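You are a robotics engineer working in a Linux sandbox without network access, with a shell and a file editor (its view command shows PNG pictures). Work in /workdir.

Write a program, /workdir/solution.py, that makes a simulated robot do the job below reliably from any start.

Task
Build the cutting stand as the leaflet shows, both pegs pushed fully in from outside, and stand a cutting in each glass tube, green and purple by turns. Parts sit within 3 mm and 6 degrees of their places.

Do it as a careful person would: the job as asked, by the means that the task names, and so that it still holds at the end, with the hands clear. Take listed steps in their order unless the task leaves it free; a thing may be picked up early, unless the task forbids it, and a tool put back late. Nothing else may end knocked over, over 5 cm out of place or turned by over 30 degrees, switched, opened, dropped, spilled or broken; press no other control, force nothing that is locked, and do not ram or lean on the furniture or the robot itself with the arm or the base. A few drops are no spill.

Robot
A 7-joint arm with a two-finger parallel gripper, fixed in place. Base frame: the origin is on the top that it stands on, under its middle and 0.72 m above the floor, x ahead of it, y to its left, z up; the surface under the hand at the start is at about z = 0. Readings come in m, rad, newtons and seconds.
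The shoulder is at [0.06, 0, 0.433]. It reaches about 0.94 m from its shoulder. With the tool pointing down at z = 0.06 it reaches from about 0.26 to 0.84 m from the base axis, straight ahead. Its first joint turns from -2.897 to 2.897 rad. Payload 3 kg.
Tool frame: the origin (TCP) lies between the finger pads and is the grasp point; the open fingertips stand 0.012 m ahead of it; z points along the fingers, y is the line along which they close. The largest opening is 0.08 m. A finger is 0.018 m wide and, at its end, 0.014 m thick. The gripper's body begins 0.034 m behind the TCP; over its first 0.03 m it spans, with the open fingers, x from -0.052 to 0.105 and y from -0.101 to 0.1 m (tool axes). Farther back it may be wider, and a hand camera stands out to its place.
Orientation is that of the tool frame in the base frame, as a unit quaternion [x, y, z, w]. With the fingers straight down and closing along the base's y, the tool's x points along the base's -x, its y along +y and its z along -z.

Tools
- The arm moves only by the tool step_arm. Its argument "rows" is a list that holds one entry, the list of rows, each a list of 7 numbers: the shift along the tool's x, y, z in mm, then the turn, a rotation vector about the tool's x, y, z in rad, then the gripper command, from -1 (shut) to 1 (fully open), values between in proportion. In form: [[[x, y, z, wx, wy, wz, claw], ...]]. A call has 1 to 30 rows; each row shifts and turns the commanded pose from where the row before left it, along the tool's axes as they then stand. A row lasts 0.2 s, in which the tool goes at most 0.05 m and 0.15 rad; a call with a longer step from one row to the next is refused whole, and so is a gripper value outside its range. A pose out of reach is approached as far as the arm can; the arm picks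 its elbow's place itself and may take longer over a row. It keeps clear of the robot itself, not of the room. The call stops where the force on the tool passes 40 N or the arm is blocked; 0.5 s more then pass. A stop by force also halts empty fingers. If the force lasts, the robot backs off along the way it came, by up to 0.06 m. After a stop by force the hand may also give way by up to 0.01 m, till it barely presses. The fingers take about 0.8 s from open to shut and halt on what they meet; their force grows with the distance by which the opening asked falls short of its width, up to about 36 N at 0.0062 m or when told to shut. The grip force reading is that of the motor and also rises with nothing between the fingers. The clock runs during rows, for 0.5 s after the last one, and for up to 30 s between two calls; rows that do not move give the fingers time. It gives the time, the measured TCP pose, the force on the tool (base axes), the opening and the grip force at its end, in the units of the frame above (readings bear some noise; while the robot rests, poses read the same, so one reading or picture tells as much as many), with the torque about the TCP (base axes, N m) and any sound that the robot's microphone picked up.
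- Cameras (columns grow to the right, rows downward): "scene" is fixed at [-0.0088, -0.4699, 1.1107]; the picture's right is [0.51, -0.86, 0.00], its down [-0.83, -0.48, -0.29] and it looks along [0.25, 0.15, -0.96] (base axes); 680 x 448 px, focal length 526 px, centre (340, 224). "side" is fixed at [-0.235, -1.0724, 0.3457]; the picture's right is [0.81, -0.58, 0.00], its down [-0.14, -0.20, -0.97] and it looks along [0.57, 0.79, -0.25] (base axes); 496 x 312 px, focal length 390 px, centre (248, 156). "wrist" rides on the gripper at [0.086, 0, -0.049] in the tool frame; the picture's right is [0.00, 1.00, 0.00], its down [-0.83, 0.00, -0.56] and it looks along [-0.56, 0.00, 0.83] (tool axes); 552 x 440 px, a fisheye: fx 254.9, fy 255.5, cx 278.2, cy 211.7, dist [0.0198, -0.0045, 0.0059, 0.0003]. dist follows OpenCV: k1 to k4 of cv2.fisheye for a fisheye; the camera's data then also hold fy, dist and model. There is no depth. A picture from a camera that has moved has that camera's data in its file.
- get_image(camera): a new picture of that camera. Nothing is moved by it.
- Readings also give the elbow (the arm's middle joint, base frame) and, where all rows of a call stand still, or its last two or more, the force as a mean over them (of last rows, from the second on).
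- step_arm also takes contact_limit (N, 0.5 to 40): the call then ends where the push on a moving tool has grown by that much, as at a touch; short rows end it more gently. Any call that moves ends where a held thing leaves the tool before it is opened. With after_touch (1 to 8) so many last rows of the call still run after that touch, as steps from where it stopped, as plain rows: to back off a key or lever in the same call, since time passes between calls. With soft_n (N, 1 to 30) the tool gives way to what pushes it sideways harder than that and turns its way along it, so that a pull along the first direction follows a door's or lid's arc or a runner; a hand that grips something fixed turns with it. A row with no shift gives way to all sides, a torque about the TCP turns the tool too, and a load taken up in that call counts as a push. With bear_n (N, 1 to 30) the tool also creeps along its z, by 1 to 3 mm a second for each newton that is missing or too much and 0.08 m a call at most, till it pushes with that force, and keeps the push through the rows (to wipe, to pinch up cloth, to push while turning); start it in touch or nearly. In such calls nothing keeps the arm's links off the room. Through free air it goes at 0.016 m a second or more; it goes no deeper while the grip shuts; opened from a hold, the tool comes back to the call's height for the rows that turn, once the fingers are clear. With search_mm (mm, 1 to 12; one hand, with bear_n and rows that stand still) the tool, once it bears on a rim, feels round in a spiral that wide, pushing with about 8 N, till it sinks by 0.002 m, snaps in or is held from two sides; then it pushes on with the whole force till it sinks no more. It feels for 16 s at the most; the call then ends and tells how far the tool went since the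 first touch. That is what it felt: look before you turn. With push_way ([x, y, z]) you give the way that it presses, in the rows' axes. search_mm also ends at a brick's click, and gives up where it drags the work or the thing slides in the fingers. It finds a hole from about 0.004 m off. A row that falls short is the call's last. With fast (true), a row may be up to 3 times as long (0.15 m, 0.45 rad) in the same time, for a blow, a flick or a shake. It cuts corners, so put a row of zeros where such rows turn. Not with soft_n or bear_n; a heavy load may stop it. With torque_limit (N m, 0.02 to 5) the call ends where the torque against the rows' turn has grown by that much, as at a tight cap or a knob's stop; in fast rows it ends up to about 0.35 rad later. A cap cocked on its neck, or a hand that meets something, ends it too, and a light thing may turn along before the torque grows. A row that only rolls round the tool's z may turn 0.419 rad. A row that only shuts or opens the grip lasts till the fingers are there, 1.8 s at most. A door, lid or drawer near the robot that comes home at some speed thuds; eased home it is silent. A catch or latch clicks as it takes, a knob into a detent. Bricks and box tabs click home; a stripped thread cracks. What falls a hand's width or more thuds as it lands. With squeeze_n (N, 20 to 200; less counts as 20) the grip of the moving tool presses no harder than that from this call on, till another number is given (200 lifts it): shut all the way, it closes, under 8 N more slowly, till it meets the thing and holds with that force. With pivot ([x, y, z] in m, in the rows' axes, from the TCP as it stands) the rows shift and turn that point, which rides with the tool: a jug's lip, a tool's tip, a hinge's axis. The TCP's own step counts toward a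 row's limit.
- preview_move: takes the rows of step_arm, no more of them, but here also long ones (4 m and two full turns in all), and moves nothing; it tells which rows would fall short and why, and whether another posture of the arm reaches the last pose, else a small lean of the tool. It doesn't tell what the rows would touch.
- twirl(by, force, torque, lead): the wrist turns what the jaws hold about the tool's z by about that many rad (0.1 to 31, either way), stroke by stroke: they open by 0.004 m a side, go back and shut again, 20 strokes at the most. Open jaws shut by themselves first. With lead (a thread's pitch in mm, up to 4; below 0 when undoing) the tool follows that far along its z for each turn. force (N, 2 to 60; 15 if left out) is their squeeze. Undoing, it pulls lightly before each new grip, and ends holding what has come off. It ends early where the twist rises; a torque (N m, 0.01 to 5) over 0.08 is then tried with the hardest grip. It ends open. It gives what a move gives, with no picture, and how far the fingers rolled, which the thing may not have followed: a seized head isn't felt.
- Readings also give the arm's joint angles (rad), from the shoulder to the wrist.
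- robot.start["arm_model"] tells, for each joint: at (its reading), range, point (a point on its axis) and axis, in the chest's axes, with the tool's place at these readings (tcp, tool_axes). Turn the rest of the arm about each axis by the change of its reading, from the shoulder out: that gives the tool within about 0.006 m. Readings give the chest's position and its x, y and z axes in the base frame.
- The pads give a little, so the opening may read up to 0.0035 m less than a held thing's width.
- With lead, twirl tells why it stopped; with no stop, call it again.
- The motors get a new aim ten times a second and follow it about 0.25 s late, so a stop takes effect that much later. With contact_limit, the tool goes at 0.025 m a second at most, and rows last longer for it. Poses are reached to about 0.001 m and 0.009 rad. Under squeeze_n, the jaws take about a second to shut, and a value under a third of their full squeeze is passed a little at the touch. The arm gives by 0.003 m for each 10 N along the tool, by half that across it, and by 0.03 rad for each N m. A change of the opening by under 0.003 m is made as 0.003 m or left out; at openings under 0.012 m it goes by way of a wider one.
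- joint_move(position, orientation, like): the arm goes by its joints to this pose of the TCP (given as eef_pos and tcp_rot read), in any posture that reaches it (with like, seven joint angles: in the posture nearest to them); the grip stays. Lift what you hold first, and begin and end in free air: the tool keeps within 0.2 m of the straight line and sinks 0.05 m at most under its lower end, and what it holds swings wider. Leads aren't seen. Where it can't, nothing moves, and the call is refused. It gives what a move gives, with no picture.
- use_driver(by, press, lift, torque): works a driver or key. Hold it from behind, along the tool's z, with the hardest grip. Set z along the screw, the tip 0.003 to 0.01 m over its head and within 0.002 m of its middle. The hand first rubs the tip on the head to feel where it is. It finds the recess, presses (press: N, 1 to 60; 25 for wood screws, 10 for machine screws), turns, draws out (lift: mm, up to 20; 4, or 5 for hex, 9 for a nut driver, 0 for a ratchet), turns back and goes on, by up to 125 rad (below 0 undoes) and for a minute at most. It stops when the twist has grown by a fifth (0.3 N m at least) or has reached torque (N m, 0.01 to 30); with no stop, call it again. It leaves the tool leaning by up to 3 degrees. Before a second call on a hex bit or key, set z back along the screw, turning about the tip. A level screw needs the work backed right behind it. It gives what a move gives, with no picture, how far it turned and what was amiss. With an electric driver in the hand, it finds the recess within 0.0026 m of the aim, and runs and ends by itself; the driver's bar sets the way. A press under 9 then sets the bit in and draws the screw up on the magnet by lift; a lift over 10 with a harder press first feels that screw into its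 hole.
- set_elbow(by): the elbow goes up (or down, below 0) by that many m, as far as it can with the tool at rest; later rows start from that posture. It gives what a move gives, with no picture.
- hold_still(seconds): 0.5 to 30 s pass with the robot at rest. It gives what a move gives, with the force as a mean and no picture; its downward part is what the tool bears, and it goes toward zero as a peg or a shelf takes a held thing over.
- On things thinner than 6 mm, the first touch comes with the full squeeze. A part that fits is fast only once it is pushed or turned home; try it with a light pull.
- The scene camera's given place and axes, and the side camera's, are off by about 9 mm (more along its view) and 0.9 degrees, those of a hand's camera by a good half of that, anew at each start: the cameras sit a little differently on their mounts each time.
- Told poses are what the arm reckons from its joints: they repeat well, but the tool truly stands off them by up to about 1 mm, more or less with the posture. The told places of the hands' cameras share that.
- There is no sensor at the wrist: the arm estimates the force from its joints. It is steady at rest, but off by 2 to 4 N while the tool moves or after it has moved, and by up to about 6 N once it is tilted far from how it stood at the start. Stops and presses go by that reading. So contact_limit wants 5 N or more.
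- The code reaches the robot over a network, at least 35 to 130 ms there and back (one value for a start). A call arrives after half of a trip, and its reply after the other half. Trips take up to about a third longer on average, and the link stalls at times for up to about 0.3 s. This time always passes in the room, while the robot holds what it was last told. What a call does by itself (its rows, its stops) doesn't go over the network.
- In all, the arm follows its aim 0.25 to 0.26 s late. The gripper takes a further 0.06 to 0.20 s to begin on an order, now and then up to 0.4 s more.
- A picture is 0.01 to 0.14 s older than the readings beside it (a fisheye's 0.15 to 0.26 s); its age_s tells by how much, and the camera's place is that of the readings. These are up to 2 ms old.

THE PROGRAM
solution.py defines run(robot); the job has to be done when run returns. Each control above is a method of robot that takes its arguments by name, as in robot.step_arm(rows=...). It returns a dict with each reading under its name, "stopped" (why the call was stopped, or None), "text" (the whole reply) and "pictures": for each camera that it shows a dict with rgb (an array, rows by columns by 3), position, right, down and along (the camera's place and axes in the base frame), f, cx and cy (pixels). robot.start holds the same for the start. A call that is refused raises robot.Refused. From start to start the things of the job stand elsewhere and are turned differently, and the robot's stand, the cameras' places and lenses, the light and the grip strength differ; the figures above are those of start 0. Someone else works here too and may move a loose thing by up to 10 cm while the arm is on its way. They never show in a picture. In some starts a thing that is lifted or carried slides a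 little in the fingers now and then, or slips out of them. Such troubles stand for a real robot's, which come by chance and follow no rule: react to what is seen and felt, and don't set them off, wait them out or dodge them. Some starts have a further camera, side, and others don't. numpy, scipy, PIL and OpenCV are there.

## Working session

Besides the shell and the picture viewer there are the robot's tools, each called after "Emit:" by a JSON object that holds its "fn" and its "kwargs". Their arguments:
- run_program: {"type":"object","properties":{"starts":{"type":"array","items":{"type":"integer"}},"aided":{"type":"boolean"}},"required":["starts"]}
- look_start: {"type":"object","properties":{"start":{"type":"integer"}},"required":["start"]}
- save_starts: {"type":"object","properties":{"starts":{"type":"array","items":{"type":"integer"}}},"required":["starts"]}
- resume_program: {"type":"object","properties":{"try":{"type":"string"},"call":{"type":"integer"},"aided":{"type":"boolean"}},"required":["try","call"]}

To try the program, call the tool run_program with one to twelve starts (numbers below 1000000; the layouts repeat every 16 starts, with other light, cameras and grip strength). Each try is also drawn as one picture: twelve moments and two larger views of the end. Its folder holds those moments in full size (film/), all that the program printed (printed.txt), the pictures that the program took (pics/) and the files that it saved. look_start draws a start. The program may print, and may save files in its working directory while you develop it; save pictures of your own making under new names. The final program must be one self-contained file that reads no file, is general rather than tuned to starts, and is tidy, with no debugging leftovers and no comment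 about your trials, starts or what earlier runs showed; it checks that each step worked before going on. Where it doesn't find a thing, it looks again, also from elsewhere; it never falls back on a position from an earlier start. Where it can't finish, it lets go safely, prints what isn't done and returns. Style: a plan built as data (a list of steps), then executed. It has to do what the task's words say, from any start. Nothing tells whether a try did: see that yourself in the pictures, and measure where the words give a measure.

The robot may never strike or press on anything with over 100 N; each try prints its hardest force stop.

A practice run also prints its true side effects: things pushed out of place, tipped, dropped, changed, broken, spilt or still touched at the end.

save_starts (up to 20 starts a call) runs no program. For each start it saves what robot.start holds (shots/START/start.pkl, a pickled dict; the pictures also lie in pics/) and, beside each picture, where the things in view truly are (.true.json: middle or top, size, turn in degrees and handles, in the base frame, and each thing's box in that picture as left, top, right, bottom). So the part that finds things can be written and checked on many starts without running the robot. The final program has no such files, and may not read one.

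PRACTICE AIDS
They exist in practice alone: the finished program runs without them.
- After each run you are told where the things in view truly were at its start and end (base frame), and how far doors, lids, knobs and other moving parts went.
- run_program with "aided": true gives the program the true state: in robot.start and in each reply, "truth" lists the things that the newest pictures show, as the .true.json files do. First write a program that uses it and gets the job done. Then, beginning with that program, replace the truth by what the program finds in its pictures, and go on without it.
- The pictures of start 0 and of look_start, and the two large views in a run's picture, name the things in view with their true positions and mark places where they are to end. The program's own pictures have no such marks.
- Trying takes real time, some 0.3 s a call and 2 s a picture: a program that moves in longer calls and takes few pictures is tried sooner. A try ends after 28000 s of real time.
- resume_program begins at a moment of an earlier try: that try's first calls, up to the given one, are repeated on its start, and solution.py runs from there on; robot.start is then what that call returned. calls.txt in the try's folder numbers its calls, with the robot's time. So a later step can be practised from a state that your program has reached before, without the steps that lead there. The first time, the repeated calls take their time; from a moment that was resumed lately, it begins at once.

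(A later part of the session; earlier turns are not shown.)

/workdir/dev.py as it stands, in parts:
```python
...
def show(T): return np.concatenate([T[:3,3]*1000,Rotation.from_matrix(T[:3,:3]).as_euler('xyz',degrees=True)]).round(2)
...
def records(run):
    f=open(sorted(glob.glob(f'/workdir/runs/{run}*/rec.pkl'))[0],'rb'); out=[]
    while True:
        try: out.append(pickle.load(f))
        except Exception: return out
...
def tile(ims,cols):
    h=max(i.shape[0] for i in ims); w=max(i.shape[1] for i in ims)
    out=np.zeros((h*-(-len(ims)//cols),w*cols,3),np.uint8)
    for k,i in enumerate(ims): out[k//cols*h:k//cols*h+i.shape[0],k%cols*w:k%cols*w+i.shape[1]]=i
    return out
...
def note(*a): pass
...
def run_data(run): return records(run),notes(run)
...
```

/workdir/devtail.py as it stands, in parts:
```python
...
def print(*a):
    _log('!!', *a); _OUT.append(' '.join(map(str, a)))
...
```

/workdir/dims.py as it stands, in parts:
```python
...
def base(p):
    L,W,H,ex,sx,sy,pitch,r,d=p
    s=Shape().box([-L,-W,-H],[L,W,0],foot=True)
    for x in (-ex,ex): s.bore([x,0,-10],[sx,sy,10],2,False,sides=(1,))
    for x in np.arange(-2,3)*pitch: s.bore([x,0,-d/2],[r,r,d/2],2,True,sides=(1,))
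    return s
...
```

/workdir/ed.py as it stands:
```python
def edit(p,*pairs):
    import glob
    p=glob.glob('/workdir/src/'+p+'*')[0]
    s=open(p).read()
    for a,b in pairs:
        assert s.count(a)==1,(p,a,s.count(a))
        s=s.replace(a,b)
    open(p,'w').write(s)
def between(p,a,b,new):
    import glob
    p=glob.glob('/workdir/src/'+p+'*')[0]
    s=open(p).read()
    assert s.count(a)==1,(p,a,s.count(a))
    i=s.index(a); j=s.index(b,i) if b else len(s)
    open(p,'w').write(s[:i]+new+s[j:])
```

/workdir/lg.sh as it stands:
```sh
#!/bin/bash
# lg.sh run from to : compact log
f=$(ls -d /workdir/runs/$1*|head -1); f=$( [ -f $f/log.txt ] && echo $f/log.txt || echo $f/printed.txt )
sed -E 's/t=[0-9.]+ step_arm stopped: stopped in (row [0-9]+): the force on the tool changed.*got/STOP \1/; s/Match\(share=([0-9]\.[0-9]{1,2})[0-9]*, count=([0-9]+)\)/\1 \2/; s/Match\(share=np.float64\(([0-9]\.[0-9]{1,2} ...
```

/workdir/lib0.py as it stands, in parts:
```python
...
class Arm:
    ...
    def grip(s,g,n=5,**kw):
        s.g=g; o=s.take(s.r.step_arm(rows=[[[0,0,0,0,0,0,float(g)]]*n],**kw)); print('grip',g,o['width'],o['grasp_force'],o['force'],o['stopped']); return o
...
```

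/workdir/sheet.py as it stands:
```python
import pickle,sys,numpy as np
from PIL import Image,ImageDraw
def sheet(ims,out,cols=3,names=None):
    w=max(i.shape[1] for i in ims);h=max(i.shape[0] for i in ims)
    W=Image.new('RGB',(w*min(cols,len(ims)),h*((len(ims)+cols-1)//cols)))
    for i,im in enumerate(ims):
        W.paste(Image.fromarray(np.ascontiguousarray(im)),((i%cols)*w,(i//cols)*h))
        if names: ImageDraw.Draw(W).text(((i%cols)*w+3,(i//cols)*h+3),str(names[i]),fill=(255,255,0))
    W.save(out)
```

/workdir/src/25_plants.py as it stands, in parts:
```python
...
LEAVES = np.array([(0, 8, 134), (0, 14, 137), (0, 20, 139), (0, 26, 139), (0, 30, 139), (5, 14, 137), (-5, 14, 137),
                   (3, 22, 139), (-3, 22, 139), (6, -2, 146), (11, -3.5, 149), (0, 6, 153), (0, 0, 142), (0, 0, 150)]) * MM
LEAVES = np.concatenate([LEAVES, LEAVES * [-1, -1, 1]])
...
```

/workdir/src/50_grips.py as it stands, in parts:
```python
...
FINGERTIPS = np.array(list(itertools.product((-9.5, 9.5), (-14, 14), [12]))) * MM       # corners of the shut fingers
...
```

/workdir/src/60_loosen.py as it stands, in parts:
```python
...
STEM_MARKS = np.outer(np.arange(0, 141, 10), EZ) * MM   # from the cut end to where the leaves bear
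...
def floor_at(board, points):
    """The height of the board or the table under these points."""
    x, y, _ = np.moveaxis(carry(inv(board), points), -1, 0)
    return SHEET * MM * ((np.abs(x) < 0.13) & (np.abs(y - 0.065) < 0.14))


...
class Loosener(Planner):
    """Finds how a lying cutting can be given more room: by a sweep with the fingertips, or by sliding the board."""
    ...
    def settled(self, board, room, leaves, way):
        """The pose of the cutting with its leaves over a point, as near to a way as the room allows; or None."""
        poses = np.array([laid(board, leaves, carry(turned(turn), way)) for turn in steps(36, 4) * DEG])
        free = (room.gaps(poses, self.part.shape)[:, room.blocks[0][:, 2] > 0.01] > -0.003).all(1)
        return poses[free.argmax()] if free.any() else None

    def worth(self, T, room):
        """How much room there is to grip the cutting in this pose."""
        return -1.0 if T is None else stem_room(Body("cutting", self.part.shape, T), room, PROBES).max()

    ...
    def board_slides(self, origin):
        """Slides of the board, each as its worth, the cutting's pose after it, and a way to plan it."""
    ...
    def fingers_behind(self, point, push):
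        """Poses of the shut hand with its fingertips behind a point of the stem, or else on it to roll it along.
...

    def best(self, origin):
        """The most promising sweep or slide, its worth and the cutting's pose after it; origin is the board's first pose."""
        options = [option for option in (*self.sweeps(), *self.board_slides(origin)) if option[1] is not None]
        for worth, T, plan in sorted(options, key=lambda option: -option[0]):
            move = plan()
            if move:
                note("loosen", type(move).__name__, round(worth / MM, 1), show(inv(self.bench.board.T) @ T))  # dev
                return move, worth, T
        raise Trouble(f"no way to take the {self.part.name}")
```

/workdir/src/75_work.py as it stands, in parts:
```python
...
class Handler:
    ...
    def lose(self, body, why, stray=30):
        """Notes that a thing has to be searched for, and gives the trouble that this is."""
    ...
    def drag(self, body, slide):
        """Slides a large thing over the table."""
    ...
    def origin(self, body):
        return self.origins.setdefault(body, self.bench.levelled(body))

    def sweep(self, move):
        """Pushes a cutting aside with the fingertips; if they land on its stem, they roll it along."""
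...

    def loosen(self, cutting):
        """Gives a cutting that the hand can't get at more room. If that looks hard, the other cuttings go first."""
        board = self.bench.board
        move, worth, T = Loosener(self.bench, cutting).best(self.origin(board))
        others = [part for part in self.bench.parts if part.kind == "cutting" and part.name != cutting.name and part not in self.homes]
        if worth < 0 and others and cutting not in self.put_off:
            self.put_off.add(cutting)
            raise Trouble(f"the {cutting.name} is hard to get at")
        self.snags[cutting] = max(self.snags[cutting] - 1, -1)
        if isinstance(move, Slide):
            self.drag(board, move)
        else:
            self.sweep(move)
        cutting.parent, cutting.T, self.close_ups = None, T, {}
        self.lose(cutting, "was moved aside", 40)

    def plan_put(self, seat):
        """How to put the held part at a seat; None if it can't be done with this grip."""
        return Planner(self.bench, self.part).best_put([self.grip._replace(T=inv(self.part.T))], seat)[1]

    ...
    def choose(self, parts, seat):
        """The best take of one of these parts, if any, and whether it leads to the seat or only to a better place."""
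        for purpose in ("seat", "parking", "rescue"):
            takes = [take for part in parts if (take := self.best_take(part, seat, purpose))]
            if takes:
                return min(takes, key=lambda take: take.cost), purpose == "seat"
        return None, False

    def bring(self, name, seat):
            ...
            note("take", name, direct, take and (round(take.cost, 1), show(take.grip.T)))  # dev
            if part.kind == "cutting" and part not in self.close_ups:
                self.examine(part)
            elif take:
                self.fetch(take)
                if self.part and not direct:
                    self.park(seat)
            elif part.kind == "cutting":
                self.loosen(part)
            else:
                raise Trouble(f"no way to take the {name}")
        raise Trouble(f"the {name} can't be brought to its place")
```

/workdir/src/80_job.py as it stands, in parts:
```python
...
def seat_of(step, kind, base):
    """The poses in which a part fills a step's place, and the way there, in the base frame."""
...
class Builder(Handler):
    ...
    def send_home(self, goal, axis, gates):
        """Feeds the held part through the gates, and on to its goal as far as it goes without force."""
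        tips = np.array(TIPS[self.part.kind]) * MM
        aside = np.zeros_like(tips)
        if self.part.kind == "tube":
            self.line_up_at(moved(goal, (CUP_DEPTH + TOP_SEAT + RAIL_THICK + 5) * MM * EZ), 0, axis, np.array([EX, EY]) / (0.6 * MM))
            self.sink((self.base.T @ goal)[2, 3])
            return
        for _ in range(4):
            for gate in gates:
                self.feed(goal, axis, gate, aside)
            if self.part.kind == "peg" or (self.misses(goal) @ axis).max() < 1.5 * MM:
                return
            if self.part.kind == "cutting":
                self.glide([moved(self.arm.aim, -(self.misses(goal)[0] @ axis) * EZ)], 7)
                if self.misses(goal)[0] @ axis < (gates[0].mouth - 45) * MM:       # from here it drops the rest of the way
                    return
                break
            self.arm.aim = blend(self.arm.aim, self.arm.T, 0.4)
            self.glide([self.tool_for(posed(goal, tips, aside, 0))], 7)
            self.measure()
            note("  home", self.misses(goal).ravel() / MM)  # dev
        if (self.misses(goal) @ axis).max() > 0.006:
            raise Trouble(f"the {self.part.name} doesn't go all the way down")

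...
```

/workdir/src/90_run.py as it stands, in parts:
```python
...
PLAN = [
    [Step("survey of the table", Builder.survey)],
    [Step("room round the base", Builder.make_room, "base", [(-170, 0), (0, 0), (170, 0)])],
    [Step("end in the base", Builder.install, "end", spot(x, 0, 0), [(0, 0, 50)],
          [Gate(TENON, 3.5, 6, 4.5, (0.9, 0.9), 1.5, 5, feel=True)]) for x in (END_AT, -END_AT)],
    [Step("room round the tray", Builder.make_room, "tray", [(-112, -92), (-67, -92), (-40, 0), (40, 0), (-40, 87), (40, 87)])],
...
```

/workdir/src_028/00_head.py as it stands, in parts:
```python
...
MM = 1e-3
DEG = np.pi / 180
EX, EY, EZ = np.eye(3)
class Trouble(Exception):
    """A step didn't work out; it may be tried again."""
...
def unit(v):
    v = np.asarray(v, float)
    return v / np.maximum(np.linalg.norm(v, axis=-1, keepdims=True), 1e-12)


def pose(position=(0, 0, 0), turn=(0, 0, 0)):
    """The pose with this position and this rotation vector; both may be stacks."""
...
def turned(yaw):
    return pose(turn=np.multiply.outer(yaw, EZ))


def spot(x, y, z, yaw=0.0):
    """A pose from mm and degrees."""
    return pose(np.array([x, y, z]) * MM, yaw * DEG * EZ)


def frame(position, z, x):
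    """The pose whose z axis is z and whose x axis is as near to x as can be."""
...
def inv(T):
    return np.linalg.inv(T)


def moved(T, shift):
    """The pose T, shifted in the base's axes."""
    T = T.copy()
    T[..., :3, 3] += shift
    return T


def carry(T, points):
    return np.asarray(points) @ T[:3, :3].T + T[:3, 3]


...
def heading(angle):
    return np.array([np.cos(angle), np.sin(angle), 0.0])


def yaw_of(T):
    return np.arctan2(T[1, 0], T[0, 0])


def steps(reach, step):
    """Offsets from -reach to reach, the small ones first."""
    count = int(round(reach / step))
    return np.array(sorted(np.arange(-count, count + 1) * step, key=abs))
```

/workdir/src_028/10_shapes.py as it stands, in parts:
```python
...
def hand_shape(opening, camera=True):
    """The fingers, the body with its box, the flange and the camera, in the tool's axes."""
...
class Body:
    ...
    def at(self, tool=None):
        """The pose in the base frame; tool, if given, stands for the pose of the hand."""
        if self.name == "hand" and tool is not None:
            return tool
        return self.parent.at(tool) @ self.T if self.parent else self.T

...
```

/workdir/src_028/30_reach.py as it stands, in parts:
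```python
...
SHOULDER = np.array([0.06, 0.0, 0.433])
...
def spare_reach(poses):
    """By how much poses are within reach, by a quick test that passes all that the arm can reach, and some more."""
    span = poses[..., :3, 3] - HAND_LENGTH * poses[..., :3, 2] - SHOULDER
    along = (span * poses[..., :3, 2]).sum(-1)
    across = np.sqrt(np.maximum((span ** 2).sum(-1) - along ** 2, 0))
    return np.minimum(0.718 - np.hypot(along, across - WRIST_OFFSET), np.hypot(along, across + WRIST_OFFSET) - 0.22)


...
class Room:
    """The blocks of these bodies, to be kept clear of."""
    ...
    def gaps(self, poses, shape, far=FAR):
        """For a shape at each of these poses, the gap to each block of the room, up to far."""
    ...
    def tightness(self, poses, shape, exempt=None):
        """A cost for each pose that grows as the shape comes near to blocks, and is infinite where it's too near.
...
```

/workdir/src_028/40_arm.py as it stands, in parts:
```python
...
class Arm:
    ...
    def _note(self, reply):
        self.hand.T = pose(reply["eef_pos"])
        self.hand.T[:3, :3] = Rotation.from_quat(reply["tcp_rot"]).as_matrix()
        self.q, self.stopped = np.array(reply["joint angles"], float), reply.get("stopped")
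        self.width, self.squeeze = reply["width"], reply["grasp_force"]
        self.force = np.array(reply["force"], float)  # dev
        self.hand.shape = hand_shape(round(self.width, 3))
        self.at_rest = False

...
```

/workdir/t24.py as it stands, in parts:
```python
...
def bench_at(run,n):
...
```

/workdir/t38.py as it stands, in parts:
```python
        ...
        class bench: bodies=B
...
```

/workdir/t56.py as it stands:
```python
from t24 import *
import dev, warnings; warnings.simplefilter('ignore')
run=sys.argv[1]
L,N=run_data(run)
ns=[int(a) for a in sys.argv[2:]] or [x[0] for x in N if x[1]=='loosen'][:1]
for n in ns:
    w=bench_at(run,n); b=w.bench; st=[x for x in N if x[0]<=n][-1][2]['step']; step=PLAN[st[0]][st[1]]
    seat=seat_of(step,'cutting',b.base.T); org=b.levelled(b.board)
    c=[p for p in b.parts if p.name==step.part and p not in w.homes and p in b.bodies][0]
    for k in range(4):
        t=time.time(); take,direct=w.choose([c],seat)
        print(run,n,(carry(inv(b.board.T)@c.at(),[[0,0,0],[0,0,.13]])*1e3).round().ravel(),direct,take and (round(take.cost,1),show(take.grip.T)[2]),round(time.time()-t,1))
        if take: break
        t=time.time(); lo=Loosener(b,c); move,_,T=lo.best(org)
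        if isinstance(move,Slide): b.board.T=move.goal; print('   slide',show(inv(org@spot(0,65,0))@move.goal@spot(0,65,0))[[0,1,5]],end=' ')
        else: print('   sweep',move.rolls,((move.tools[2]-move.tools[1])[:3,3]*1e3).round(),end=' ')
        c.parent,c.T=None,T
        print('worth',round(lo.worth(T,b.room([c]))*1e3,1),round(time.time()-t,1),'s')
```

View /workdir/v/ov.png

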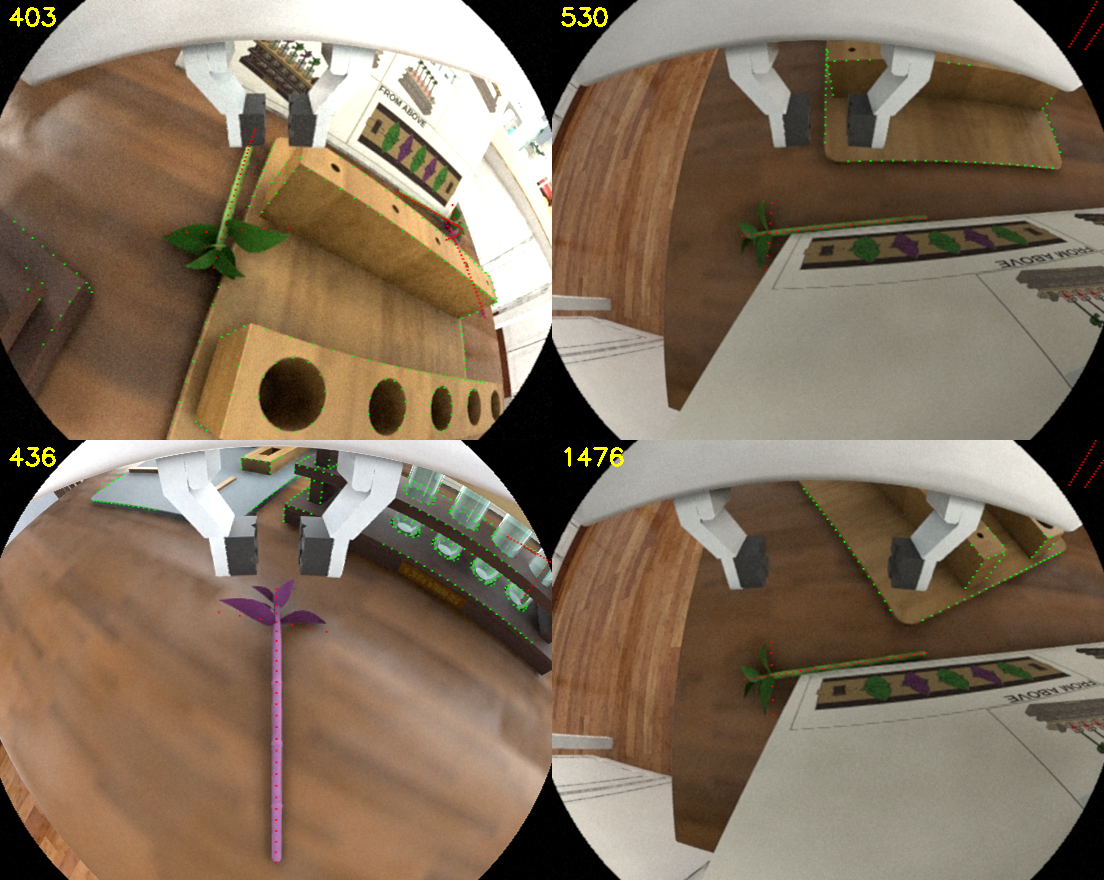

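```bash
cd /workdir && cat > t64.py <<'EOF'
from dev import *
import collections,re
keys=collections.Counter()
for d in sorted(glob.glob('runs/0*/rec.pkl')):
    run=d[5:-8]
    if int(run[:3])<int(sys.argv[1]): continue
    for n,(name,kw,r) in enumerate(records(run+'/..'[:0])):
        if isinstance(r,str): continue
        for l in r.get('text','').split('\n'):
            k=re.sub(r'[-\d.]+','#',l.split(':')[0])
            keys[k]+=1
            if 'leant' in l or 'ram' in l.split() or 'struck' in l: print(run,n,name,l,r.get('joint angles'),r.get('eef_pos'),(r.get('stopped') or '')[:40])
print([(k[:70],c) for k,c in keys.most_common()])
EOF
./py t64.py 18; sed -n 1,95p src/30_reach.py
```

```text
030_start29 438 step_arm the forearm leant on something, up to 32 N [0.536, 0.813, -0.002, 2.258, -0.047, -0.115, -3.117] [0.5047, 0.2688, 0.0257] 
030_start29 439 step_arm the forearm leant on something, up to 32 N [0.539, 0.637, -0.014, 2.389, -0.075, -0.052, -3.094] [0.491, 0.2568, 0.0767] 
[('time_s', 20615), ('eef_pos', 20615), ('tcp_rot', 20615), ('force', 20615), ('ft_torque', 20615), ('width', 20615), ('grasp_force', 20615), ('joint angles', 20615), ('elbow', 20615), ('chest position', 20615), ('chest axes', 20615), ("joints allow a turn about the tool's z of", 14805), ('mean force', 14360), ('taken', 6885), ('stops so far', 1824), ('stopped in row #', 578), ('hardest press of base, trunk or arm so far', 339), ('the tool went since the first touch', 89), ('stopped', 4), ('heard', 3), ('out of reach, approached as far as the arm can', 2), ('the forearm leant on something, up to # N', 2)]


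# ---------------------------------------------------------------- the arm's geometry

SHOULDER = np.array([0.06, 0.0, 0.433])
UPPER_ARM, FOREARM = np.array([0.0825, 0, 0.316]), np.array([-0.0825, 0, 0.384])
WRIST_OFFSET, HAND_LENGTH = 0.088, 0.207
Q_LOW = np.array([-2.862, -1.727, -2.862, 0.105, -2.862, -0.575, -3.647])
Q_HIGH = np.array([2.862, 1.727, 2.862, 3.036, 2.862, 3.124, 2.076])
# Balls that cover the links: link, place in its axes, radius (mm).
BALLS = np.array([
    [0, 0, 0, -170, 62], [0, 0, -25, -100, 66], [0, 0, -62, -30, 66], [0, 0, -66, 0, 64],
    [1, 0, 66, 0, 64], [1, 0, 62, 30, 66], [1, 0, 25, 100, 66], [1, 0, 0, 160, 62],
    [2, -82, 0, -100, 62], [2, -50, 25, -55, 64], [2, 0, 56, 0, 58],
    [3, 0, -56, 0, 58], [3, -50, -25, 55, 64], [3, -82, 0, 100, 62],
    [4, 0, 0, -235, 60], [4, 0, 42, -185, 54], [4, 0, 76, -135, 40], [4, 0, 84, -85, 40], [4, 0, 76, -40, 46],
    [4, 0, 70, 0, 54],
    [5, 0, 5, 0, 56], [5, -44, 0, -5, 58], [5, -88, 0, -10, 54], [5, -88, 0, 40, 50]])
BALL_LINK, BALL_AT, BALL_RADIUS = BALLS[:, 0], BALLS[:, 1:4] * MM, BALLS[:, 4] * MM


def about(axis, angle):
    """Rotation matrices about one of the three axes."""
    R = np.zeros(np.shape(angle) + (3, 3))
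    i, j = (axis + 1) % 3, (axis + 2) % 3
    R[..., axis, axis] = 1
    R[..., i, i] = R[..., j, j] = np.cos(angle)
    R[..., j, i], R[..., i, j] = np.sin(angle), -np.sin(angle)
    return R


def wrap(angle, middle=0.0):
    return (angle - middle + np.pi) % (2 * np.pi) - np.pi + middle


def forward(q):
    """The tool's pose and the middles of the balls, for a stack of postures."""
    turns = [about(2, q[..., 0])]
    for joint in range(1, 7):
        turns.append(turns[-1] @ about(1 if joint % 2 else 2, q[..., joint]))
    elbow = SHOULDER + turns[2] @ UPPER_ARM
    wrist = elbow + turns[3] @ FOREARM
    tool = pose(wrist - WRIST_OFFSET * turns[5][..., 0] + HAND_LENGTH * turns[6][..., 2])
    tool[..., :3, :3] = turns[6]
    origins = [SHOULDER, SHOULDER, elbow, elbow, wrist, wrist]
    return tool, np.stack([origins[link] + turns[link] @ at for link, at in zip(BALL_LINK, BALL_AT)], -2)


def postures(T, last=np.linspace(Q_LOW[6] + 0.02, Q_HIGH[6] - 0.02, 100)):
    """The postures that reach a pose of the tool, at these angles of the last joint."""
    R6 = T[:3, :3] @ about(2, -last)
    span = T[:3, 3] - HAND_LENGTH * T[:3, 2] + WRIST_OFFSET * R6[..., 0] - SHOULDER
    a, b = np.linalg.norm(UPPER_ARM), np.linalg.norm(FOREARM)
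    straight = np.arctan2(UPPER_ARM[0], UPPER_ARM[2]) - np.arctan2(FOREARM[0], FOREARM[2])
    found = []
    with np.errstate(invalid="ignore"):
        q4 = straight + np.arccos(((span ** 2).sum(-1) - a * a - b * b) / (2 * a * b))
        span4 = UPPER_ARM @ about(1, q4) + FOREARM
        span6 = np.einsum("nji,nj->ni", R6, span)
        swing = np.arccos(span4[:, 2] / np.hypot(span6[:, 0], span6[:, 2]))
        for side in (1, -1):
            q6 = wrap(np.arctan2(-span6[:, 0], span6[:, 2]) + side * swing, 1.27)
            span5 = np.einsum("nij,nj->ni", about(1, q6), span6)
            q5 = wrap(np.arctan2(span4[:, 1], span4[:, 0]) - np.arctan2(span5[:, 1], span5[:, 0]))
            R3 = R6 @ about(1, -q6) @ about(2, -q5) @ about(1, -q4)
            for lean in (1, -1):
                q1 = np.arctan2(lean * R3[:, 1, 2], lean * R3[:, 0, 2])
                q3 = np.arctan2(lean * R3[:, 2, 1], -lean * R3[:, 2, 0])
                found.append(np.stack([q1, lean * np.arccos(R3[:, 2, 2].clip(-1, 1)), q3, q4, q5, q6, last], -1))
        q = np.concatenate(found)
        return q[((q > Q_LOW) & (q < Q_HIGH)).all(-1)]


def strain(q):
    """How awkward postures are: near a joint's limit, stretched out, or twisted away from elbow-up."""
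    spare = np.minimum(q - Q_LOW, Q_HIGH - q)
    spare[..., 3] = np.minimum(3 * (Q_HIGH[3] - q[..., 3]), q[..., 3] - 0.6)
    return (8 * (np.maximum(0.4 - spare, 0) ** 2).sum(-1) + 0.25 * q[..., 2] ** 2 + 0.12 * q[..., 4] ** 2
            + 0.4 * np.maximum(np.abs(q[..., 0]) - 2.0, 0))


def follow(q, poses):
    """The posture q and those that follow it along these poses; None where the arm can't go on smoothly."""
    path = [q]
    for T in poses:
        options = postures(T, q[6] + np.linspace(-0.5, 0.5, 41))
        jump = np.linalg.norm(options - q, axis=-1)
        if not len(options) or jump.min() > 0.9:
            return None
        q = options[np.argmin(jump + 0.3 * strain(options))]
        path.append(q)


def spare_reach(poses):
```

```bash
cd /workdir && grep -n -A8 "def leaflet_shape" src/10_shapes.py; grep -n "LEAFLET" src/10_shapes.py; grep -n -A14 "def hand_shape" src/10_shapes.py; cat > t65.py <<'EOF'
from dev import *
run=sys.argv[1]; L,N=run_data(run); last={}
for n,tag,st in N:
    lf=[b for b in st['bodies'] if b[0]=='leaflet']
    if not lf: continue
    F=turned(yaw_of(lf[0][3])); F[:2,3]=lf[0][3][:2,3]
    for k,b in enumerate([b for b in st['bodies'] if b[1]=='cutting']):
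        p=(carry(inv(F)@b[3],[[0,0,0],[0,0,.13]])*1e3).round()
        key=tuple((p/4).round().ravel())
        if abs(p[:,1]).min()<float(sys.argv[2]) and p[:,2].max()<40 and key not in last and b[5]!='hand' and abs(p[:,0]).min()<200:
            last[key]=1; print(n,tag.strip(),b[0],p.ravel())
print(show(lf[0][3]))
EOF
./py t65.py 030_start19 60 | head -30;  ./py t65.py 028_start3 60 | head -8; ./lg.sh 030_start19 525 760 | grep -E 'swe|loosen' | cut -c1-140
```

```text
241:def leaflet_shape():
242-    """Origin in the middle of the lower edge, z up the page, y behind it, where its prop and foot are."""
243-    s = Shape(14.0).solid([-210, 0, 0], [210, 170, 297]).oblong([0, 0, 148.5], [210, 0, 148.5], 1, 1, -1)
244-    s.oblong([101.5, 0, 46], [91, 0, 28], 1, 0, -1)
245-    for height in (96, 183, 269):
246-        s.line([-200, 0, height], [200, 0, height], -EY)
247-    return s
248-
249-
238:LEAFLET_LEAN = pose([0, 0, 0.003], -30 * DEG * EX)
268:def hand_shape(opening, camera=True):
269-    """The fingers, the body with its box, the flange and the camera, in the tool's axes."""
270-    s, y = Shape(), opening / MM / 2
271-    for inner, outer, low, high in ((0, 14, -6, 12), (7, 22, -18, -4), (12, 27, -36, -16)):
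272-        s.solid([-9.5, y + inner, low], [9.5, y + outer, high]).solid([-9.5, -y - outer, low], [9.5, -y - inner, high])
273-    s.solid([-23, -103, -60], [23, 103, -34]).solid([-32, -105, -125], [32, 105, -60])
274-    s.solid([-53, -18, -84], [-23, 18, -37]).solid([-75, -75, -152], [45, 45, -108])
275-    return s.solid([68, -17, -88], [110, 17, -38]).solid([28, -7, -102], [80, 7, -68]) if camera else s
276-
277-
278-class Body:
279-    """A thing with its pose T: in the base frame, or in the axes of the body that it rides on."""
280-
281-    def __init__(self, name, shape, T=None, parent=None, kind=None, colour=None):
282-        self.name, self.shape, self.kind, self.colour = name, shape, kind or name, colour
27 === step green cutting [ 96.  -5.   1. 226.  -0.  15.]
27 === step green cutting [ -99.  -46.    2.  -97. -175.   16.]
419 search green cutting [ -99.  -45.    2.  -96. -174.   18.]
462 recognise green cutting [-100.  -46.    3.  -96. -175.   17.]
553 search green cutting [ 97.  -5.   3. 226.   1.  14.]
580 search green cutting [ 99.  -3.   0. 228.   1.  16.]
587 recognise green cutting [ 99.  -2.   1. 228.   0.  16.]
632 search green cutting [101.  -3.   3. 231.   2.  14.]
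639 recognise green cutting [101.  -2.   3. 231.   2.  14.]
662 recognise green cutting [101.  -2.   2. 230.   2.  15.]
676 search green cutting [ 99.  -2.   3. 229.   2.  13.]
700 === step green cutting [107. -41.   3. 230.  -0.  13.]
713 search green cutting [102. -14.  18. 231.   4.  14.]
719 recognise green cutting [101.  -3.   4. 231.   3.  13.]
737 search green cutting [105.  -0.   2. 234.  11.  14.]
762 search green cutting [112. -35.   3. 234.   9.  13.]
774 search green cutting [107.  -3.   0. 235.  15.  12.]
799 search green cutting [106.  -0.   2. 235.  11.  15.]
820 search green cutting [110. -29.   3. 234.   8.  13.]
832 search green cutting [105.  -2.   4. 234.  12.  14.]
853 search green cutting [110. -30.   3. 233.   9.  13.]
899 search green cutting [104.  -2.   2. 232.  13.  13.]
933 search green cutting [105.  -2.   7. 235.  12.  12.]
1022 search green cutting [109. -29.   3. 233.   9.  13.]
1067 search green cutting [105.  -4.   8. 234.  12.  13.]
1074 recognise green cutting [105.  -0.   4. 235.  11.  14.]
1134 search green cutting [104.  -3.   6. 233.  12.  15.]
1236 search green cutting [105.  -2.   3. 233.  13.  13.]
1269 search green cutting [105.  -1.   7. 234.  11.  11.]
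1275 recognise green cutting [104.   1.   1. 232.  10.  16.]
26 === step green cutting [ 98.  -4.   2. 227.   1.  14.]
26 === step green cutting [ -99.  -46.    3.  -95. -175.   17.]
[ 80.53 585.65   5.24 -29.88   0.13  93.5 ]
[533] loosen Sweep -3.2 [51.91 217.99 2.5 -0. -85.51 -157.94]
[537] sweep False [0.03 -0.09 0.1 0.01 -0.16 0.06] [-1.7 1. 0.8]
[538] swept [5.74 -14.75 7.77 0.01 -0.16 0.06] [-0.3 2.1 -0.2]
[560] loosen Sweep -9.6 [42.9 255.99 2.5 0. -85.51 -179.16]
[563] sweep True [0.25 -0.73 -0.55 0.22 0.03 -0.11] [-1.8 -0.5 1.5]
[564] swept [-3.77 -2.04 12.19 0.05 -0.21 0.09] [-10.1 -4.7 6.6]
[587] loosen Sweep -9.6 [44.42 258.52 2.5 0. -85.51 179.61]
[590] sweep True [0.15 -0.38 0.29 -0.16 0.22 0.13] [1.2 1. 2.1]
[591] swept [-3.12 -3.77 11.54 -0.11 -0.02 0.06] [-9.6 -3.1 8.5]
[615] loosen Sweep -4.0 [53.95 220.74 2.5 -0. -85.51 -158.91]
[617] sweep False [-0.03 0.45 -0.02 0. -0.03 -0.03] [-2.1 1.6 0.9]
[618] swept [-0.03 -0.12 -0.04 0. -0.03 -0.03] [-3.9 2.7 -0.9]
[639] loosen Sweep -9.6 [51.97 231.45 2.5 -0. -85.51 -163.1]
[641] sweep False [-0.32 -0.07 0.16 0.07 -0.17 -0.15] [-0.7 1.4 1.7]
[642] swept [0.06 0.36 0.35 0.07 -0.17 -0.15] [-1.3 3.3 -0.4]
[662] loosen Slide -9.7 [45.43 258.28 2.5 0. -85.51 -174.22]
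[695] loosen Sweep -2.7 [87.38 220.58 2.5 -0. -85.51 -158.1]
[698] sweep False [0.04 -0.25 0.23 0.16 -0.06 -0.22] [0.2 2.4 0.5]
[699] swept [0.21 0.05 0.17 0.13 -0.05 -0.12] [-2.8 1.8 -2.3]
[719] loosen Sweep -3.7 [111.08 216.48 2.5 0. -85.51 -146.11]
[722] sweep False [-0.54 0.5 -0.11 0.11 -0.15 -0.04] [-1.9 0.5 -1.2]
[723] swept [-0.26 0.45 -1.26 0.11 -0.15 -0.04] [2.4 0.6 1.8]
[744] loosen Sweep -4.9 [91.91 227. 2.5 -0. -85.51 -156.57]
[747] sweep False [-0.22 -0.5 -0.14 -0.01 0.2 -0.17] [-1.1 2.5 1.5]
[748] swept [0.25 -0.14 0.47 -0.01 0.2 -0.17] [-3.8 2.9 -2.2]
```

```bash
cd /workdir && cat > e1.py <<'EOF'
from ed import edit,between
between('60','    def fingers_behind(','    def sweep(self, options','''    def fingers_behind(self, point, push, leafy):
        """Poses of the shut hand with its fingertips behind a point of the stem or the leaves, or on the stem to roll it.

        Gives the poses, their costs, and which of them get past the stem.
        """
        board, hand = self.bench.board.T, hand_shape(0.0)
        leans = [0 * EZ] + [lean * DEG * heading(yaw_of(board) + way * DEG) for lean in (8, 16, 24, 32) for way in range(0, 360, 45)]
        upright = np.array([frame((0, 0, 0), -EZ, heading(yaw_of(board) + yaw * DEG)) for yaw in range(0, 360, 15)])
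        tools = (pose(turn=leans)[:, None] @ upright).reshape(-1, 4, 4)
        corners = FINGERTIPS @ tools[:, :3, :3].transpose(0, 2, 1)
        depth = np.clip(point[2] - floor_at(board, point) - MM * (1 + 2 * leafy), MM, 0.012 if leafy else 0.005)
        places = point - np.outer(depth + corners[..., 2].min(1), EZ) - np.outer((corners @ push).min(1), push)
        heels = np.repeat([38, 32, 27, 24, 21.5, 17, 13, 9, 6], len(tools)) * MM        # how far they reach behind the point
        tools = moved(np.tile(tools, (9, 1, 1)), np.tile(places, (9, 1)) - np.outer(heels, push))
        able = np.append(spare_reach(tools[:-1]) > 0.004, True)
        tools, heels, own = tools[able], heels[able], Room([self.part]).gaps(tools[able], hand)
        near, leaves = own.min(1) if leafy else own[:, 0], own[:, 1:].min(1)
        tools = moved(tools, tools[:, :3, 2] * (near[:, None] + 1.5 * MM).clip(None, 0))
        cost = self.room.tightness(tools, hand) - 2 * tools[:, 2, 2] + 300 * np.abs(near.clip(-MM) - 0.003)
        cost += 400 * (0.013 - heels).clip(0) + np.where((leaves > -0.003) & (near < 0.008), 0, np.inf)
        return tools, cost, near > -0.5 * MM

    def pushes(self, marks):
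        """Ways to push the cutting, each as a point, a direction and the mark that goes along.

        It is pushed across its stem, or by its leaves: from the side, or lengthwise from the crook under them.
        """
        along = unit((marks[-1] - marks[0]) * [1, 1, 0])
        for across in (np.cross(along, EZ), np.cross(EZ, along)):
            yield from ((marks[mark], across, mark) for mark in (1, 3, 5, 9, 11))
            yield marks[13] + across * ((carry(self.part.at(), LEAVES) - marks[13]) @ across).min(), across, 13
            yield marks[12] + across * 0.015, along, 13

    def sweeps(self):
        """Sweeps with the fingertips, each as its worth, the cutting's pose after it, and a way to plan it."""
        marks, hand, room = carry(self.part.at(), STEM_MARKS), hand_shape(0.0), self.bench.room([self.part])
        for point, push, mark in self.pushes(marks):
            tools, costs, past = self.fingers_behind(point, push, mark > 11)
            for clear in {True, mark > 11}:
                some = np.nonzero(np.isfinite(costs) & (past == clear))[0]
                some = some[np.argsort(costs[some])[:120]]
                lengths = (0.04, 0.06, 0.085) if mark > 11 else (0.022, 0.035, 0.05, 0.07)
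                for skew, length in itertools.product(steps(30, 30), lengths) if clear else [(0, 0.025)]:
                    stroke = length * carry(turned(skew * DEG), push)
                    total = costs[some] + np.max([self.room.tightness(moved(tools[some], share * stroke), hand)
                                                  for share in (0.5, 1)], 0)
                    if np.isfinite(total).any():
                        shift = stroke * (1 - (0.012 if mark > 11 else 0.004) / length if clear else 0.4)
                        leaves = marks[-1] + shift * (14 / mark if mark > 8 else 0)
                        T = self.settled(self.bench.board.T, room, leaves, leaves - marks[mark] - shift)
                        options = tools[some[np.argsort(total)[:min(np.isfinite(total).sum(), 8)]]]
                        yield self.worth(T, room) - 0.0002 * total.min(), T, functools.partial(self.sweep, options, stroke, not clear)

''')
EOF
./py e1.py; grep -n -E "^(LEAVES|SPINE|BARE|LEAF_AT|STEM_)" -A1 src/*.py | head -20; for a in "030_start19 533" "028_start10 577" "028_start15 598" 028_start6 028_start11 028_start13 "030_start22 444" "030_start18 474"; do ./py t56.py $a; done
```

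```text
src/10_shapes.py:148:STEM_LENGTH, STEM_RADIUS, LEAF_AT = 157.0, 2.5, 130.0
src/10_shapes.py-149-SHEET = 8.0                         # the tray and the board are this thick
--
src/25_plants.py:5:LEAVES = np.array([(0, 8, 134), (0, 14, 137), (0, 20, 139), (0, 26, 139), (0, 30, 139), (5, 14, 137), (-5, 14, 137),
src/25_plants.py-6-                   (3, 22, 139), (-3, 22, 139), (6, -2, 146), (11, -3.5, 149), (0, 6, 153), (0, 0, 142), (0, 0, 150)]) * MM
src/25_plants.py:7:LEAVES = np.concatenate([LEAVES, LEAVES * [-1, -1, 1]])
src/25_plants.py:8:SPINE = np.outer(np.arange(1.5, 128, 4), EZ) * MM
src/25_plants.py:9:BARE = np.array([(0, 0, -7), (0, 0, -4), (0, 0, -1.5), (0, 0, 166)]) * MM     # just past its two ends
src/25_plants.py-10-HALO = Shape().solid([-6, -6, -4], [6, 6, 130]).solid([-15, -37, 125], [15, 37, 147]).solid([-19, -16, 140], [19, 16, 163])
--
src/60_loosen.py:7:STEM_MARKS = np.outer(np.arange(0, 141, 10), EZ) * MM   # from the cut end to where the leaves bear
src/60_loosen.py-8-PROBES = np.array(list(itertools.product((15, 35, 55, 75, 95, 108, 118), steps(25, 5), (-30, -15, -7, 0, 7, 15, 30),
030_start19 533 [ 43. 256.   2. 172. 270.  15.] False None 0.4
   sweep False [28. 21.  0.] worth -1.9 4.2 s
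030_start19 533 [ 52. 218.   3. 172. 267.  13.] False None 0.3
   sweep False [-22.   3.   0.] worth 3.5 4.9 s
030_start19 533 [ 83. 203.  10. 178. 291.  13.] False (np.float64(7.3), np.float64(49.18)) 1.5
028_start10 577 [171. 173.   1. 114.  58.  20.] False None 0.2
   slide [-49.5 -49.5  -0. ] worth -4.7 0.6 s
028_start10 577 [189. 169.   2. 117.  61.  20.] False None 0.2
   slide [-35.  -0.  16.] worth -3.4 1.1 s
028_start10 577 [246. 105.   2. 125.  60.  20.] False None 0.2
   slide [-70.  -0.  16.] worth 1.9 1.0 s
028_start10 577 [253.  89.   2. 128.  59.  20.] True (np.float64(10.9), np.float64(76.35)) 0.2
028_start15 598 [102. 250.   8. 152. 131.  14.] False None 0.2
   slide [-24.75 -24.75  -0.  ] worth 3.2 3.3 s
028_start15 598 [ 79. 243.   8. 173. 153.  13.] False (np.float64(8.2), np.float64(19.25)) 1.5
028_start6 426 [  6.  41.  12. 131.  78.  13.] False None 0.3
   sweep True [-24.  -8.   0.] worth -0.0 1.5 s
028_start6 426 [  3.  56.  10. 131.  80.  13.] False (np.float64(14.5), np.float64(27.87)) 0.4
028_start11 528 [  2.  42.  10. 132.  36.  17.] False None 0.3
   slide [-35.  -0.  16.] worth -0.4 2.8 s
028_start11 528 [ 53.  76.  10. 154.  -6.  13.] False (np.float64(13.6), np.float64(32.65)) 0.8
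028_start13 510 [169. 174.   0. 104.  63.  19.] False None 0.2
   slide [  0. -35.  48.] worth 2.1 1.4 s
028_start13 510 [243.  39.   2. 115.  56.  20.] True (np.float64(9.3), np.float64(90.35)) 0.2
030_start22 444 [191. 150.   1.  94. 236.  12.] False None 1.7
   sweep False [-34.   6.   0.] worth 3.6 2.2 s
030_start22 444 [178. 168.   3. 101. 273.  13.] False None 8.1
   sweep False [-20.   8.   0.] worth 3.6 1.9 s
030_start22 444 [172. 179.   3. 109. 292.  13.] False None 11.2
   sweep False [ 18. -30.   0.] worth 3.6 2.0 s
030_start22 444 [168. 183.   3.  77. 275.  13.] True (np.float64(11.1), np.float64(116.0)) 1.8
030_start18 474 [  1. 116.   9.  -0. 117. 139.] True (np.float64(3.1), np.float64(112.04)) 0.3
```

```bash
cd /workdir && cat > e1.py <<'EOF'
from ed import edit,between
edit('80',('(gates[0].mouth - 45) * MM:       # from here it drops the rest of the way','(gates[0].mouth - 30) * MM:       # from here it slides the rest of the way'))
edit('60',('''        tools, heels, own = tools[able], heels[able], Room([self.part]).gaps(tools[able], hand)
        near, leaves = own.min(1) if leafy else own[:, 0], own[:, 1:].min(1)
''','''        tools, heels = tools[able], heels[able]
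        own, later = (Room([self.part]).gaps(moved(tools, far * push), hand) for far in (0, 0.012))
        near, leaves = own.min(1) if leafy else own[:, 0], own[:, 1:].min(1)
        bite = -(later.min(1) if leafy else later[:, 0])
'''),
('''np.where((leaves > -0.003) & (near < 0.008), 0, np.inf)
''','''np.where((leaves > -0.003) & (near < 0.008), 0, np.inf)
        cost += np.where(near > -0.5 * MM, np.where(bite > MM, 3000 * (0.0035 - bite).clip(0), np.inf), 0)
'''))
between('60','    def best(self, origin):','@@END@@' ,'') if False else None
s=open('src/60_loosen.py').read()
s=s[:s.index('    def best(self, origin):')]+'''    def moves(self, origin):
        """Sweeps and slides, the most promising first, with the cutting's pose after each; origin is the board's first pose."""
        options = [option for option in (*self.sweeps(), *self.board_slides(origin)) if option[1] is not None]
        for worth, T, plan in sorted(options, key=lambda option: -option[0]):
            move = plan()
            if move:
                yield move, worth, T
'''
open('src/60_loosen.py','w').write(s)
between('75','    def loosen(self','    def plan_put(','''    def would_free(self, cutting, move, T, seat):
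        """Whether a cutting could be taken if a move left it in this pose."""
        board = self.bench.board
        kept = cutting.parent, cutting.T, board.T
        cutting.parent, cutting.T, board.T = None, T, move.goal if isinstance(move, Slide) else board.T
        take, _ = self.choose([cutting], seat)
        cutting.parent, cutting.T, board.T = kept
        return take is not None

    def plan_loosening(self, cutting, seat):
        """The best move to give a cutting more room, its pose after that, and whether it can be taken then."""
        options = list(itertools.islice(Loosener(self.bench, cutting).moves(self.origin(self.bench.board)), 8))
        if not options:
            raise Trouble(f"no way to take the {cutting.name}")
        for move, worth, T in options:
            if worth > -MM and self.would_free(cutting, move, T, seat):
                return move, T, True
        return options[0][0], options[0][2], False

    def loosen(self, cutting, seat):
        """Gives a cutting that the hand can't get at more room. If that looks hard, the other cuttings go first."""
        board, (move, T, frees) = self.bench.board, self.plan_loosening(cutting, seat)
        note("loosen", type(move).__name__, frees, show(inv(board.T) @ T))  # dev
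        others = [part for part in self.bench.parts if part.kind == "cutting" and part.name != cutting.name and part not in self.homes]
        if others and not frees and cutting not in self.put_off:
            self.put_off.add(cutting)
            raise Trouble(f"the {cutting.name} is hard to get at")
        self.snags[cutting] = max(self.snags[cutting] - 1, -1)
        if isinstance(move, Slide):
            self.drag(board, move)
        else:
            self.sweep(move)
        cutting.parent, cutting.T, self.close_ups = None, T, {}
        self.lose(cutting, "was moved aside", 40)

''')
edit('75',('self.loosen(part)','self.loosen(part, seat)'))
EOF
./py e1.py; cat > t56.py <<'EOF'
from t24 import *
import dev, warnings; warnings.simplefilter('ignore')
run=sys.argv[1]
L,N=run_data(run)
ns=[int(a) for a in sys.argv[2:]] or [x[0] for x in N if x[1]=='loosen'][:1]
for n in ns:
    w=bench_at(run,n); b=w.bench; st=[x for x in N if x[0]<=n][-1][2]['step']; step=PLAN[st[0]][st[1]]
    seat=seat_of(step,'cutting',b.base.T); org=w.origin(b.board)
    c=[p for p in b.parts if p.name==step.part and p not in w.homes and p in b.bodies][0]
    for k in range(4):
        t=time.time(); take,direct=w.choose([c],seat)
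        print(run,n,(carry(inv(org)@c.at(),[[0,0,0],[0,0,.13]])*1e3).round().ravel(),direct,take and (round(take.cost,1),show(take.grip.T)[2]),round(time.time()-t,1),end='')
        if take: print(); break
        t=time.time(); move,T,frees=w.plan_loosening(c,seat)
        if isinstance(move,Slide): b.board.T=move.goal; print('   slide',show(inv(org@spot(0,65,0))@move.goal@spot(0,65,0))[[0,1,5]],end=' ')
        else: print('   sweep',move.rolls,'at',(carry(inv(org),carry(move.tools[1],[0,0,.012]))*1e3).round(),'by',((move.tools[2]-move.tools[1])[:3,3]@org[:3,:3]*1e3).round(),end=' ')
        c.parent,c.T=None,T; w.snags[c]=max(w.snags[c]-1,-1)
        print('worth',round(Loosener(b,c).worth(T,b.room([c]))*1e3,1),frees,round(time.time()-t,1),'s')
EOF
(for a in "030_start19 533" "028_start10 577" "028_start15 598" 028_start6; do ./py t56.py $a; done > /tmp/a.txt &  for a in 028_start11 028_start13 "030_start22 444" "030_start22 743" "030_start26 446" "030_start29 616"; do ./py t56.py $a; done > /tmp/b.txt; wait); cat /tmp/a.txt /tmp/b.txt
```

```text
030_start19 533 [ 43. 256.   2. 172. 270.  15.] False None 0.5   sweep True at [155. 266.  18.] by [  3. -25.   0.] worth -8.8 False 6.1 s
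030_start19 533 [ 43. 256.   3. 173. 258.  13.] False None 0.4   sweep True at [155. 258.  16.] by [  0. -25.   0.] worth -7.9 False 6.0 s
030_start19 533 [ 43. 256.   3. 172. 246.  13.] False None 0.4   sweep True at [ 93. 253.  11.] by [ -2. -25.   0.] worth -3.7 False 6.5 s
030_start19 533 [ 42. 240.   3. 172. 245.  13.] False None 0.4   sweep True at [ 92. 254.  13.] by [  1. -25.   0.] worth -0.8 False 7.1 s
028_start10 577 [171. 173.   1. 114.  58.  20.] False None 0.2   slide [-49.5 -49.5  -0. ] worth -4.7 False 1.6 s
028_start10 577 [139. 119.   2.  68.  12.  20.] False None 0.3   slide [-35.  -0.  16.] worth -3.4 False 2.6 s
028_start10 577 [190. 171.   2.  87.  94.  20.] False None 0.3   slide [-70.  -0.  16.] worth 1.9 True 2.4 s
028_start10 577 [167. 158.   2.  55.  95.  20.] True (np.float64(10.9), np.float64(76.35)) 0.3
028_start15 598 [102. 250.   8. 152. 131.  14.] False None 0.2   slide [-24.75 -24.75  -0.  ] worth 3.2 True 6.1 s
028_start15 598 [ 54. 218.   8. 149. 128.  13.] False (np.float64(8.2), np.float64(19.25)) 1.7
028_start6 426 [  6.  41.  12. 131.  78.  13.] False None 0.3   sweep True at [57. 48. 16.] by [-7. 24.  0.] worth -0.0 True 2.8 s
028_start6 426 [  3.  56.  10. 131.  80.  13.] False (np.float64(14.4), np.float64(29.33)) 1.0
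028_start11 528 [  2.  42.  10. 132.  36.  17.] False None 0.3   slide [-35.  -0.  16.] worth -0.4 False 3.8 s
028_start11 528 [ 13.  90.  10. 133.  40.  13.] False (np.float64(13.6), np.float64(32.65)) 1.2
028_start13 510 [169. 174.   0. 104.  63.  19.] False None 0.2   slide [  0. -35.  48.] worth 2.1 True 3.0 s
028_start13 510 [182. 193.   2.  84. 109.  20.] True (np.float64(9.3), np.float64(90.35)) 0.3
030_start22 444 [191. 150.   1.  94. 236.  12.] False None 1.6   sweep False at [103. 215.  13.] by [10. 49.  0.] worth 3.6 True 21.4 s
030_start22 444 [172. 181.   3. 104. 291.  13.] False (np.float64(12.6), np.float64(113.09)) 11.5
030_start22 743 [  5.  41.   8. 129.  79.  14.] False None 0.3   sweep True at [35. 46. 12.] by [-7. 24.  0.] worth -0.0 True 4.1 s
030_start22 743 [  2.  53.  10. 129.  80.  13.] False (np.float64(14.4), np.float64(25.68)) 1.2
030_start26 446 [171. 172.   3. 114.  57.  20.] False None 0.2   slide [-24.75 -24.75  48.  ] worth 3.6 True 3.7 s
030_start26 446 [133. 237.   2.  68. 126.  20.] True (np.float64(7.2), np.float64(76.35)) 0.3
030_start29 616 [169. 173.   2. 104.  62.  22.] False None 0.3   slide [-70.   0.  16.] worth 3.3 True 3.8 s
030_start29 616 [148. 158.   2.  39.  89.  20.] True (np.float64(11.8), np.float64(112.35)) 0.2
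```

```bash
cd /workdir && cat > t66.py <<'EOF'
from t24 import *
import dev, warnings; warnings.simplefilter('ignore')
run,n=sys.argv[1],int(sys.argv[2])
L,N=run_data(run)
w=bench_at(run,n); b=w.bench; st=[x for x in N if x[0]<=n][-1][2]['step']; step=PLAN[st[0]][st[1]]
org=w.origin(b.board)
c=[p for p in b.parts if p.name==step.part and p not in w.homes and p in b.bodies][0]
lo=Loosener(b,c); marks=carry(c.at(),STEM_MARKS)
print('leaves',carry(c.at(),LEAVES[[4,18,10,24]])*1e3, 'from shoulder',np.linalg.norm((marks[-1]-SHOULDER)[:2]))
for point,push,mark in lo.pushes(marks):
    tools,costs,past=lo.fingers_behind(point,push,mark>11)
    print(mark,(carry(inv(org),point)*1e3).round(),(push@org[:3,:3]).round(1),len(tools),np.isfinite(costs).sum(),(np.isfinite(costs)&past).sum())
for worth,T,plan in sorted((o for o in lo.sweeps()),key=lambda o:-o[0])[:14]:
    o,stroke,rolls=plan.args
    print(round(worth*1e3,1),rolls,'at',(carry(inv(org),carry(o[0],[0,0,.012]))*1e3).round(),'by',(stroke@org[:3,:3]*1e3).round(),None if T is None else (carry(inv(org)@T,[[0,0,0],[0,0,.13]])*1e3).round().ravel(),bool(plan()))
EOF
./py t66.py 030_start19 533
```

```text
leaves [[ 91.931 825.668   3.576]
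 [ 37.713 817.433  27.92 ]
 [ 65.158 830.471  28.14 ]
 [ 62.356 832.421   5.307]] from shoulder 0.8225537764366198
1 [ 53. 257.   3.] [ 0.1 -1.   0. ] 6264 0 0
3 [ 73. 259.   5.] [ 0.1 -1.   0. ] 5810 3 0
5 [ 93. 261.   7.] [ 0.1 -1.   0. ] 5190 3 0
9 [132. 265.  11.] [ 0.1 -1.   0. ] 2644 9 0
11 [152. 267.  13.] [ 0.1 -1.   0. ] 2160 13 0
13 [169. 297.  15.] [ 0.1 -1.   0. ] 1512 0 0
13 [163. 254.  14.] [1.  0.1 0. ] 1952 39 3
1 [ 53. 257.   3.] [-0.1  1.   0. ] 6264 5 5
3 [ 73. 259.   5.] [-0.1  1.   0. ] 5740 14 10
5 [ 93. 261.   7.] [-0.1  1.   0. ] 5184 30 24
9 [132. 265.  11.] [-0.1  1.   0. ] 2592 31 17
11 [152. 267.  13.] [-0.1  1.   0. ] 2146 34 16
13 [175. 242.  15.] [-0.1  1.   0. ] 768 12 9
13 [160. 283.  14.] [1.  0.1 0. ] 2060 0 0
-4.7 False at [156. 255.   8.] by [ 78. -34.   0.] [114. 250.   3. 243. 240.  13.] False
-6.5 False at [156. 255.   8.] by [ 55. -24.   0.] [ 89. 254.   3. 219. 250.  13.] False
-8.0 False at [156. 255.   8.] by [ 37. -16.   0.] [ 69. 256.   3. 199. 258.  13.] False
-9.6 True at [155. 266.  18.] by [  3. -25.   0.] [ 43. 256.   3. 173. 258.  13.] True
-9.7 False at [156. 255.   8.] by [60.  6.  0.] [ 94. 261.   3. 223. 275.  13.] False
-9.7 False at [156. 255.   8.] by [85.  9.  0.] [121. 264.   3. 249. 278.  13.] False
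-9.8 False at [156. 255.   8.] by [40.  4.  0.] [ 72. 259.   3. 201. 273.  13.] False
-9.9 True at [136. 261.  15.] by [  3. -25.   0.] [ 43. 256.   3. 173. 255.  13.] True
-10.5 True at [ 94. 253.   7.] by [  3. -25.   0.] [ 45. 240.   3. 172. 268.  13.] True
```

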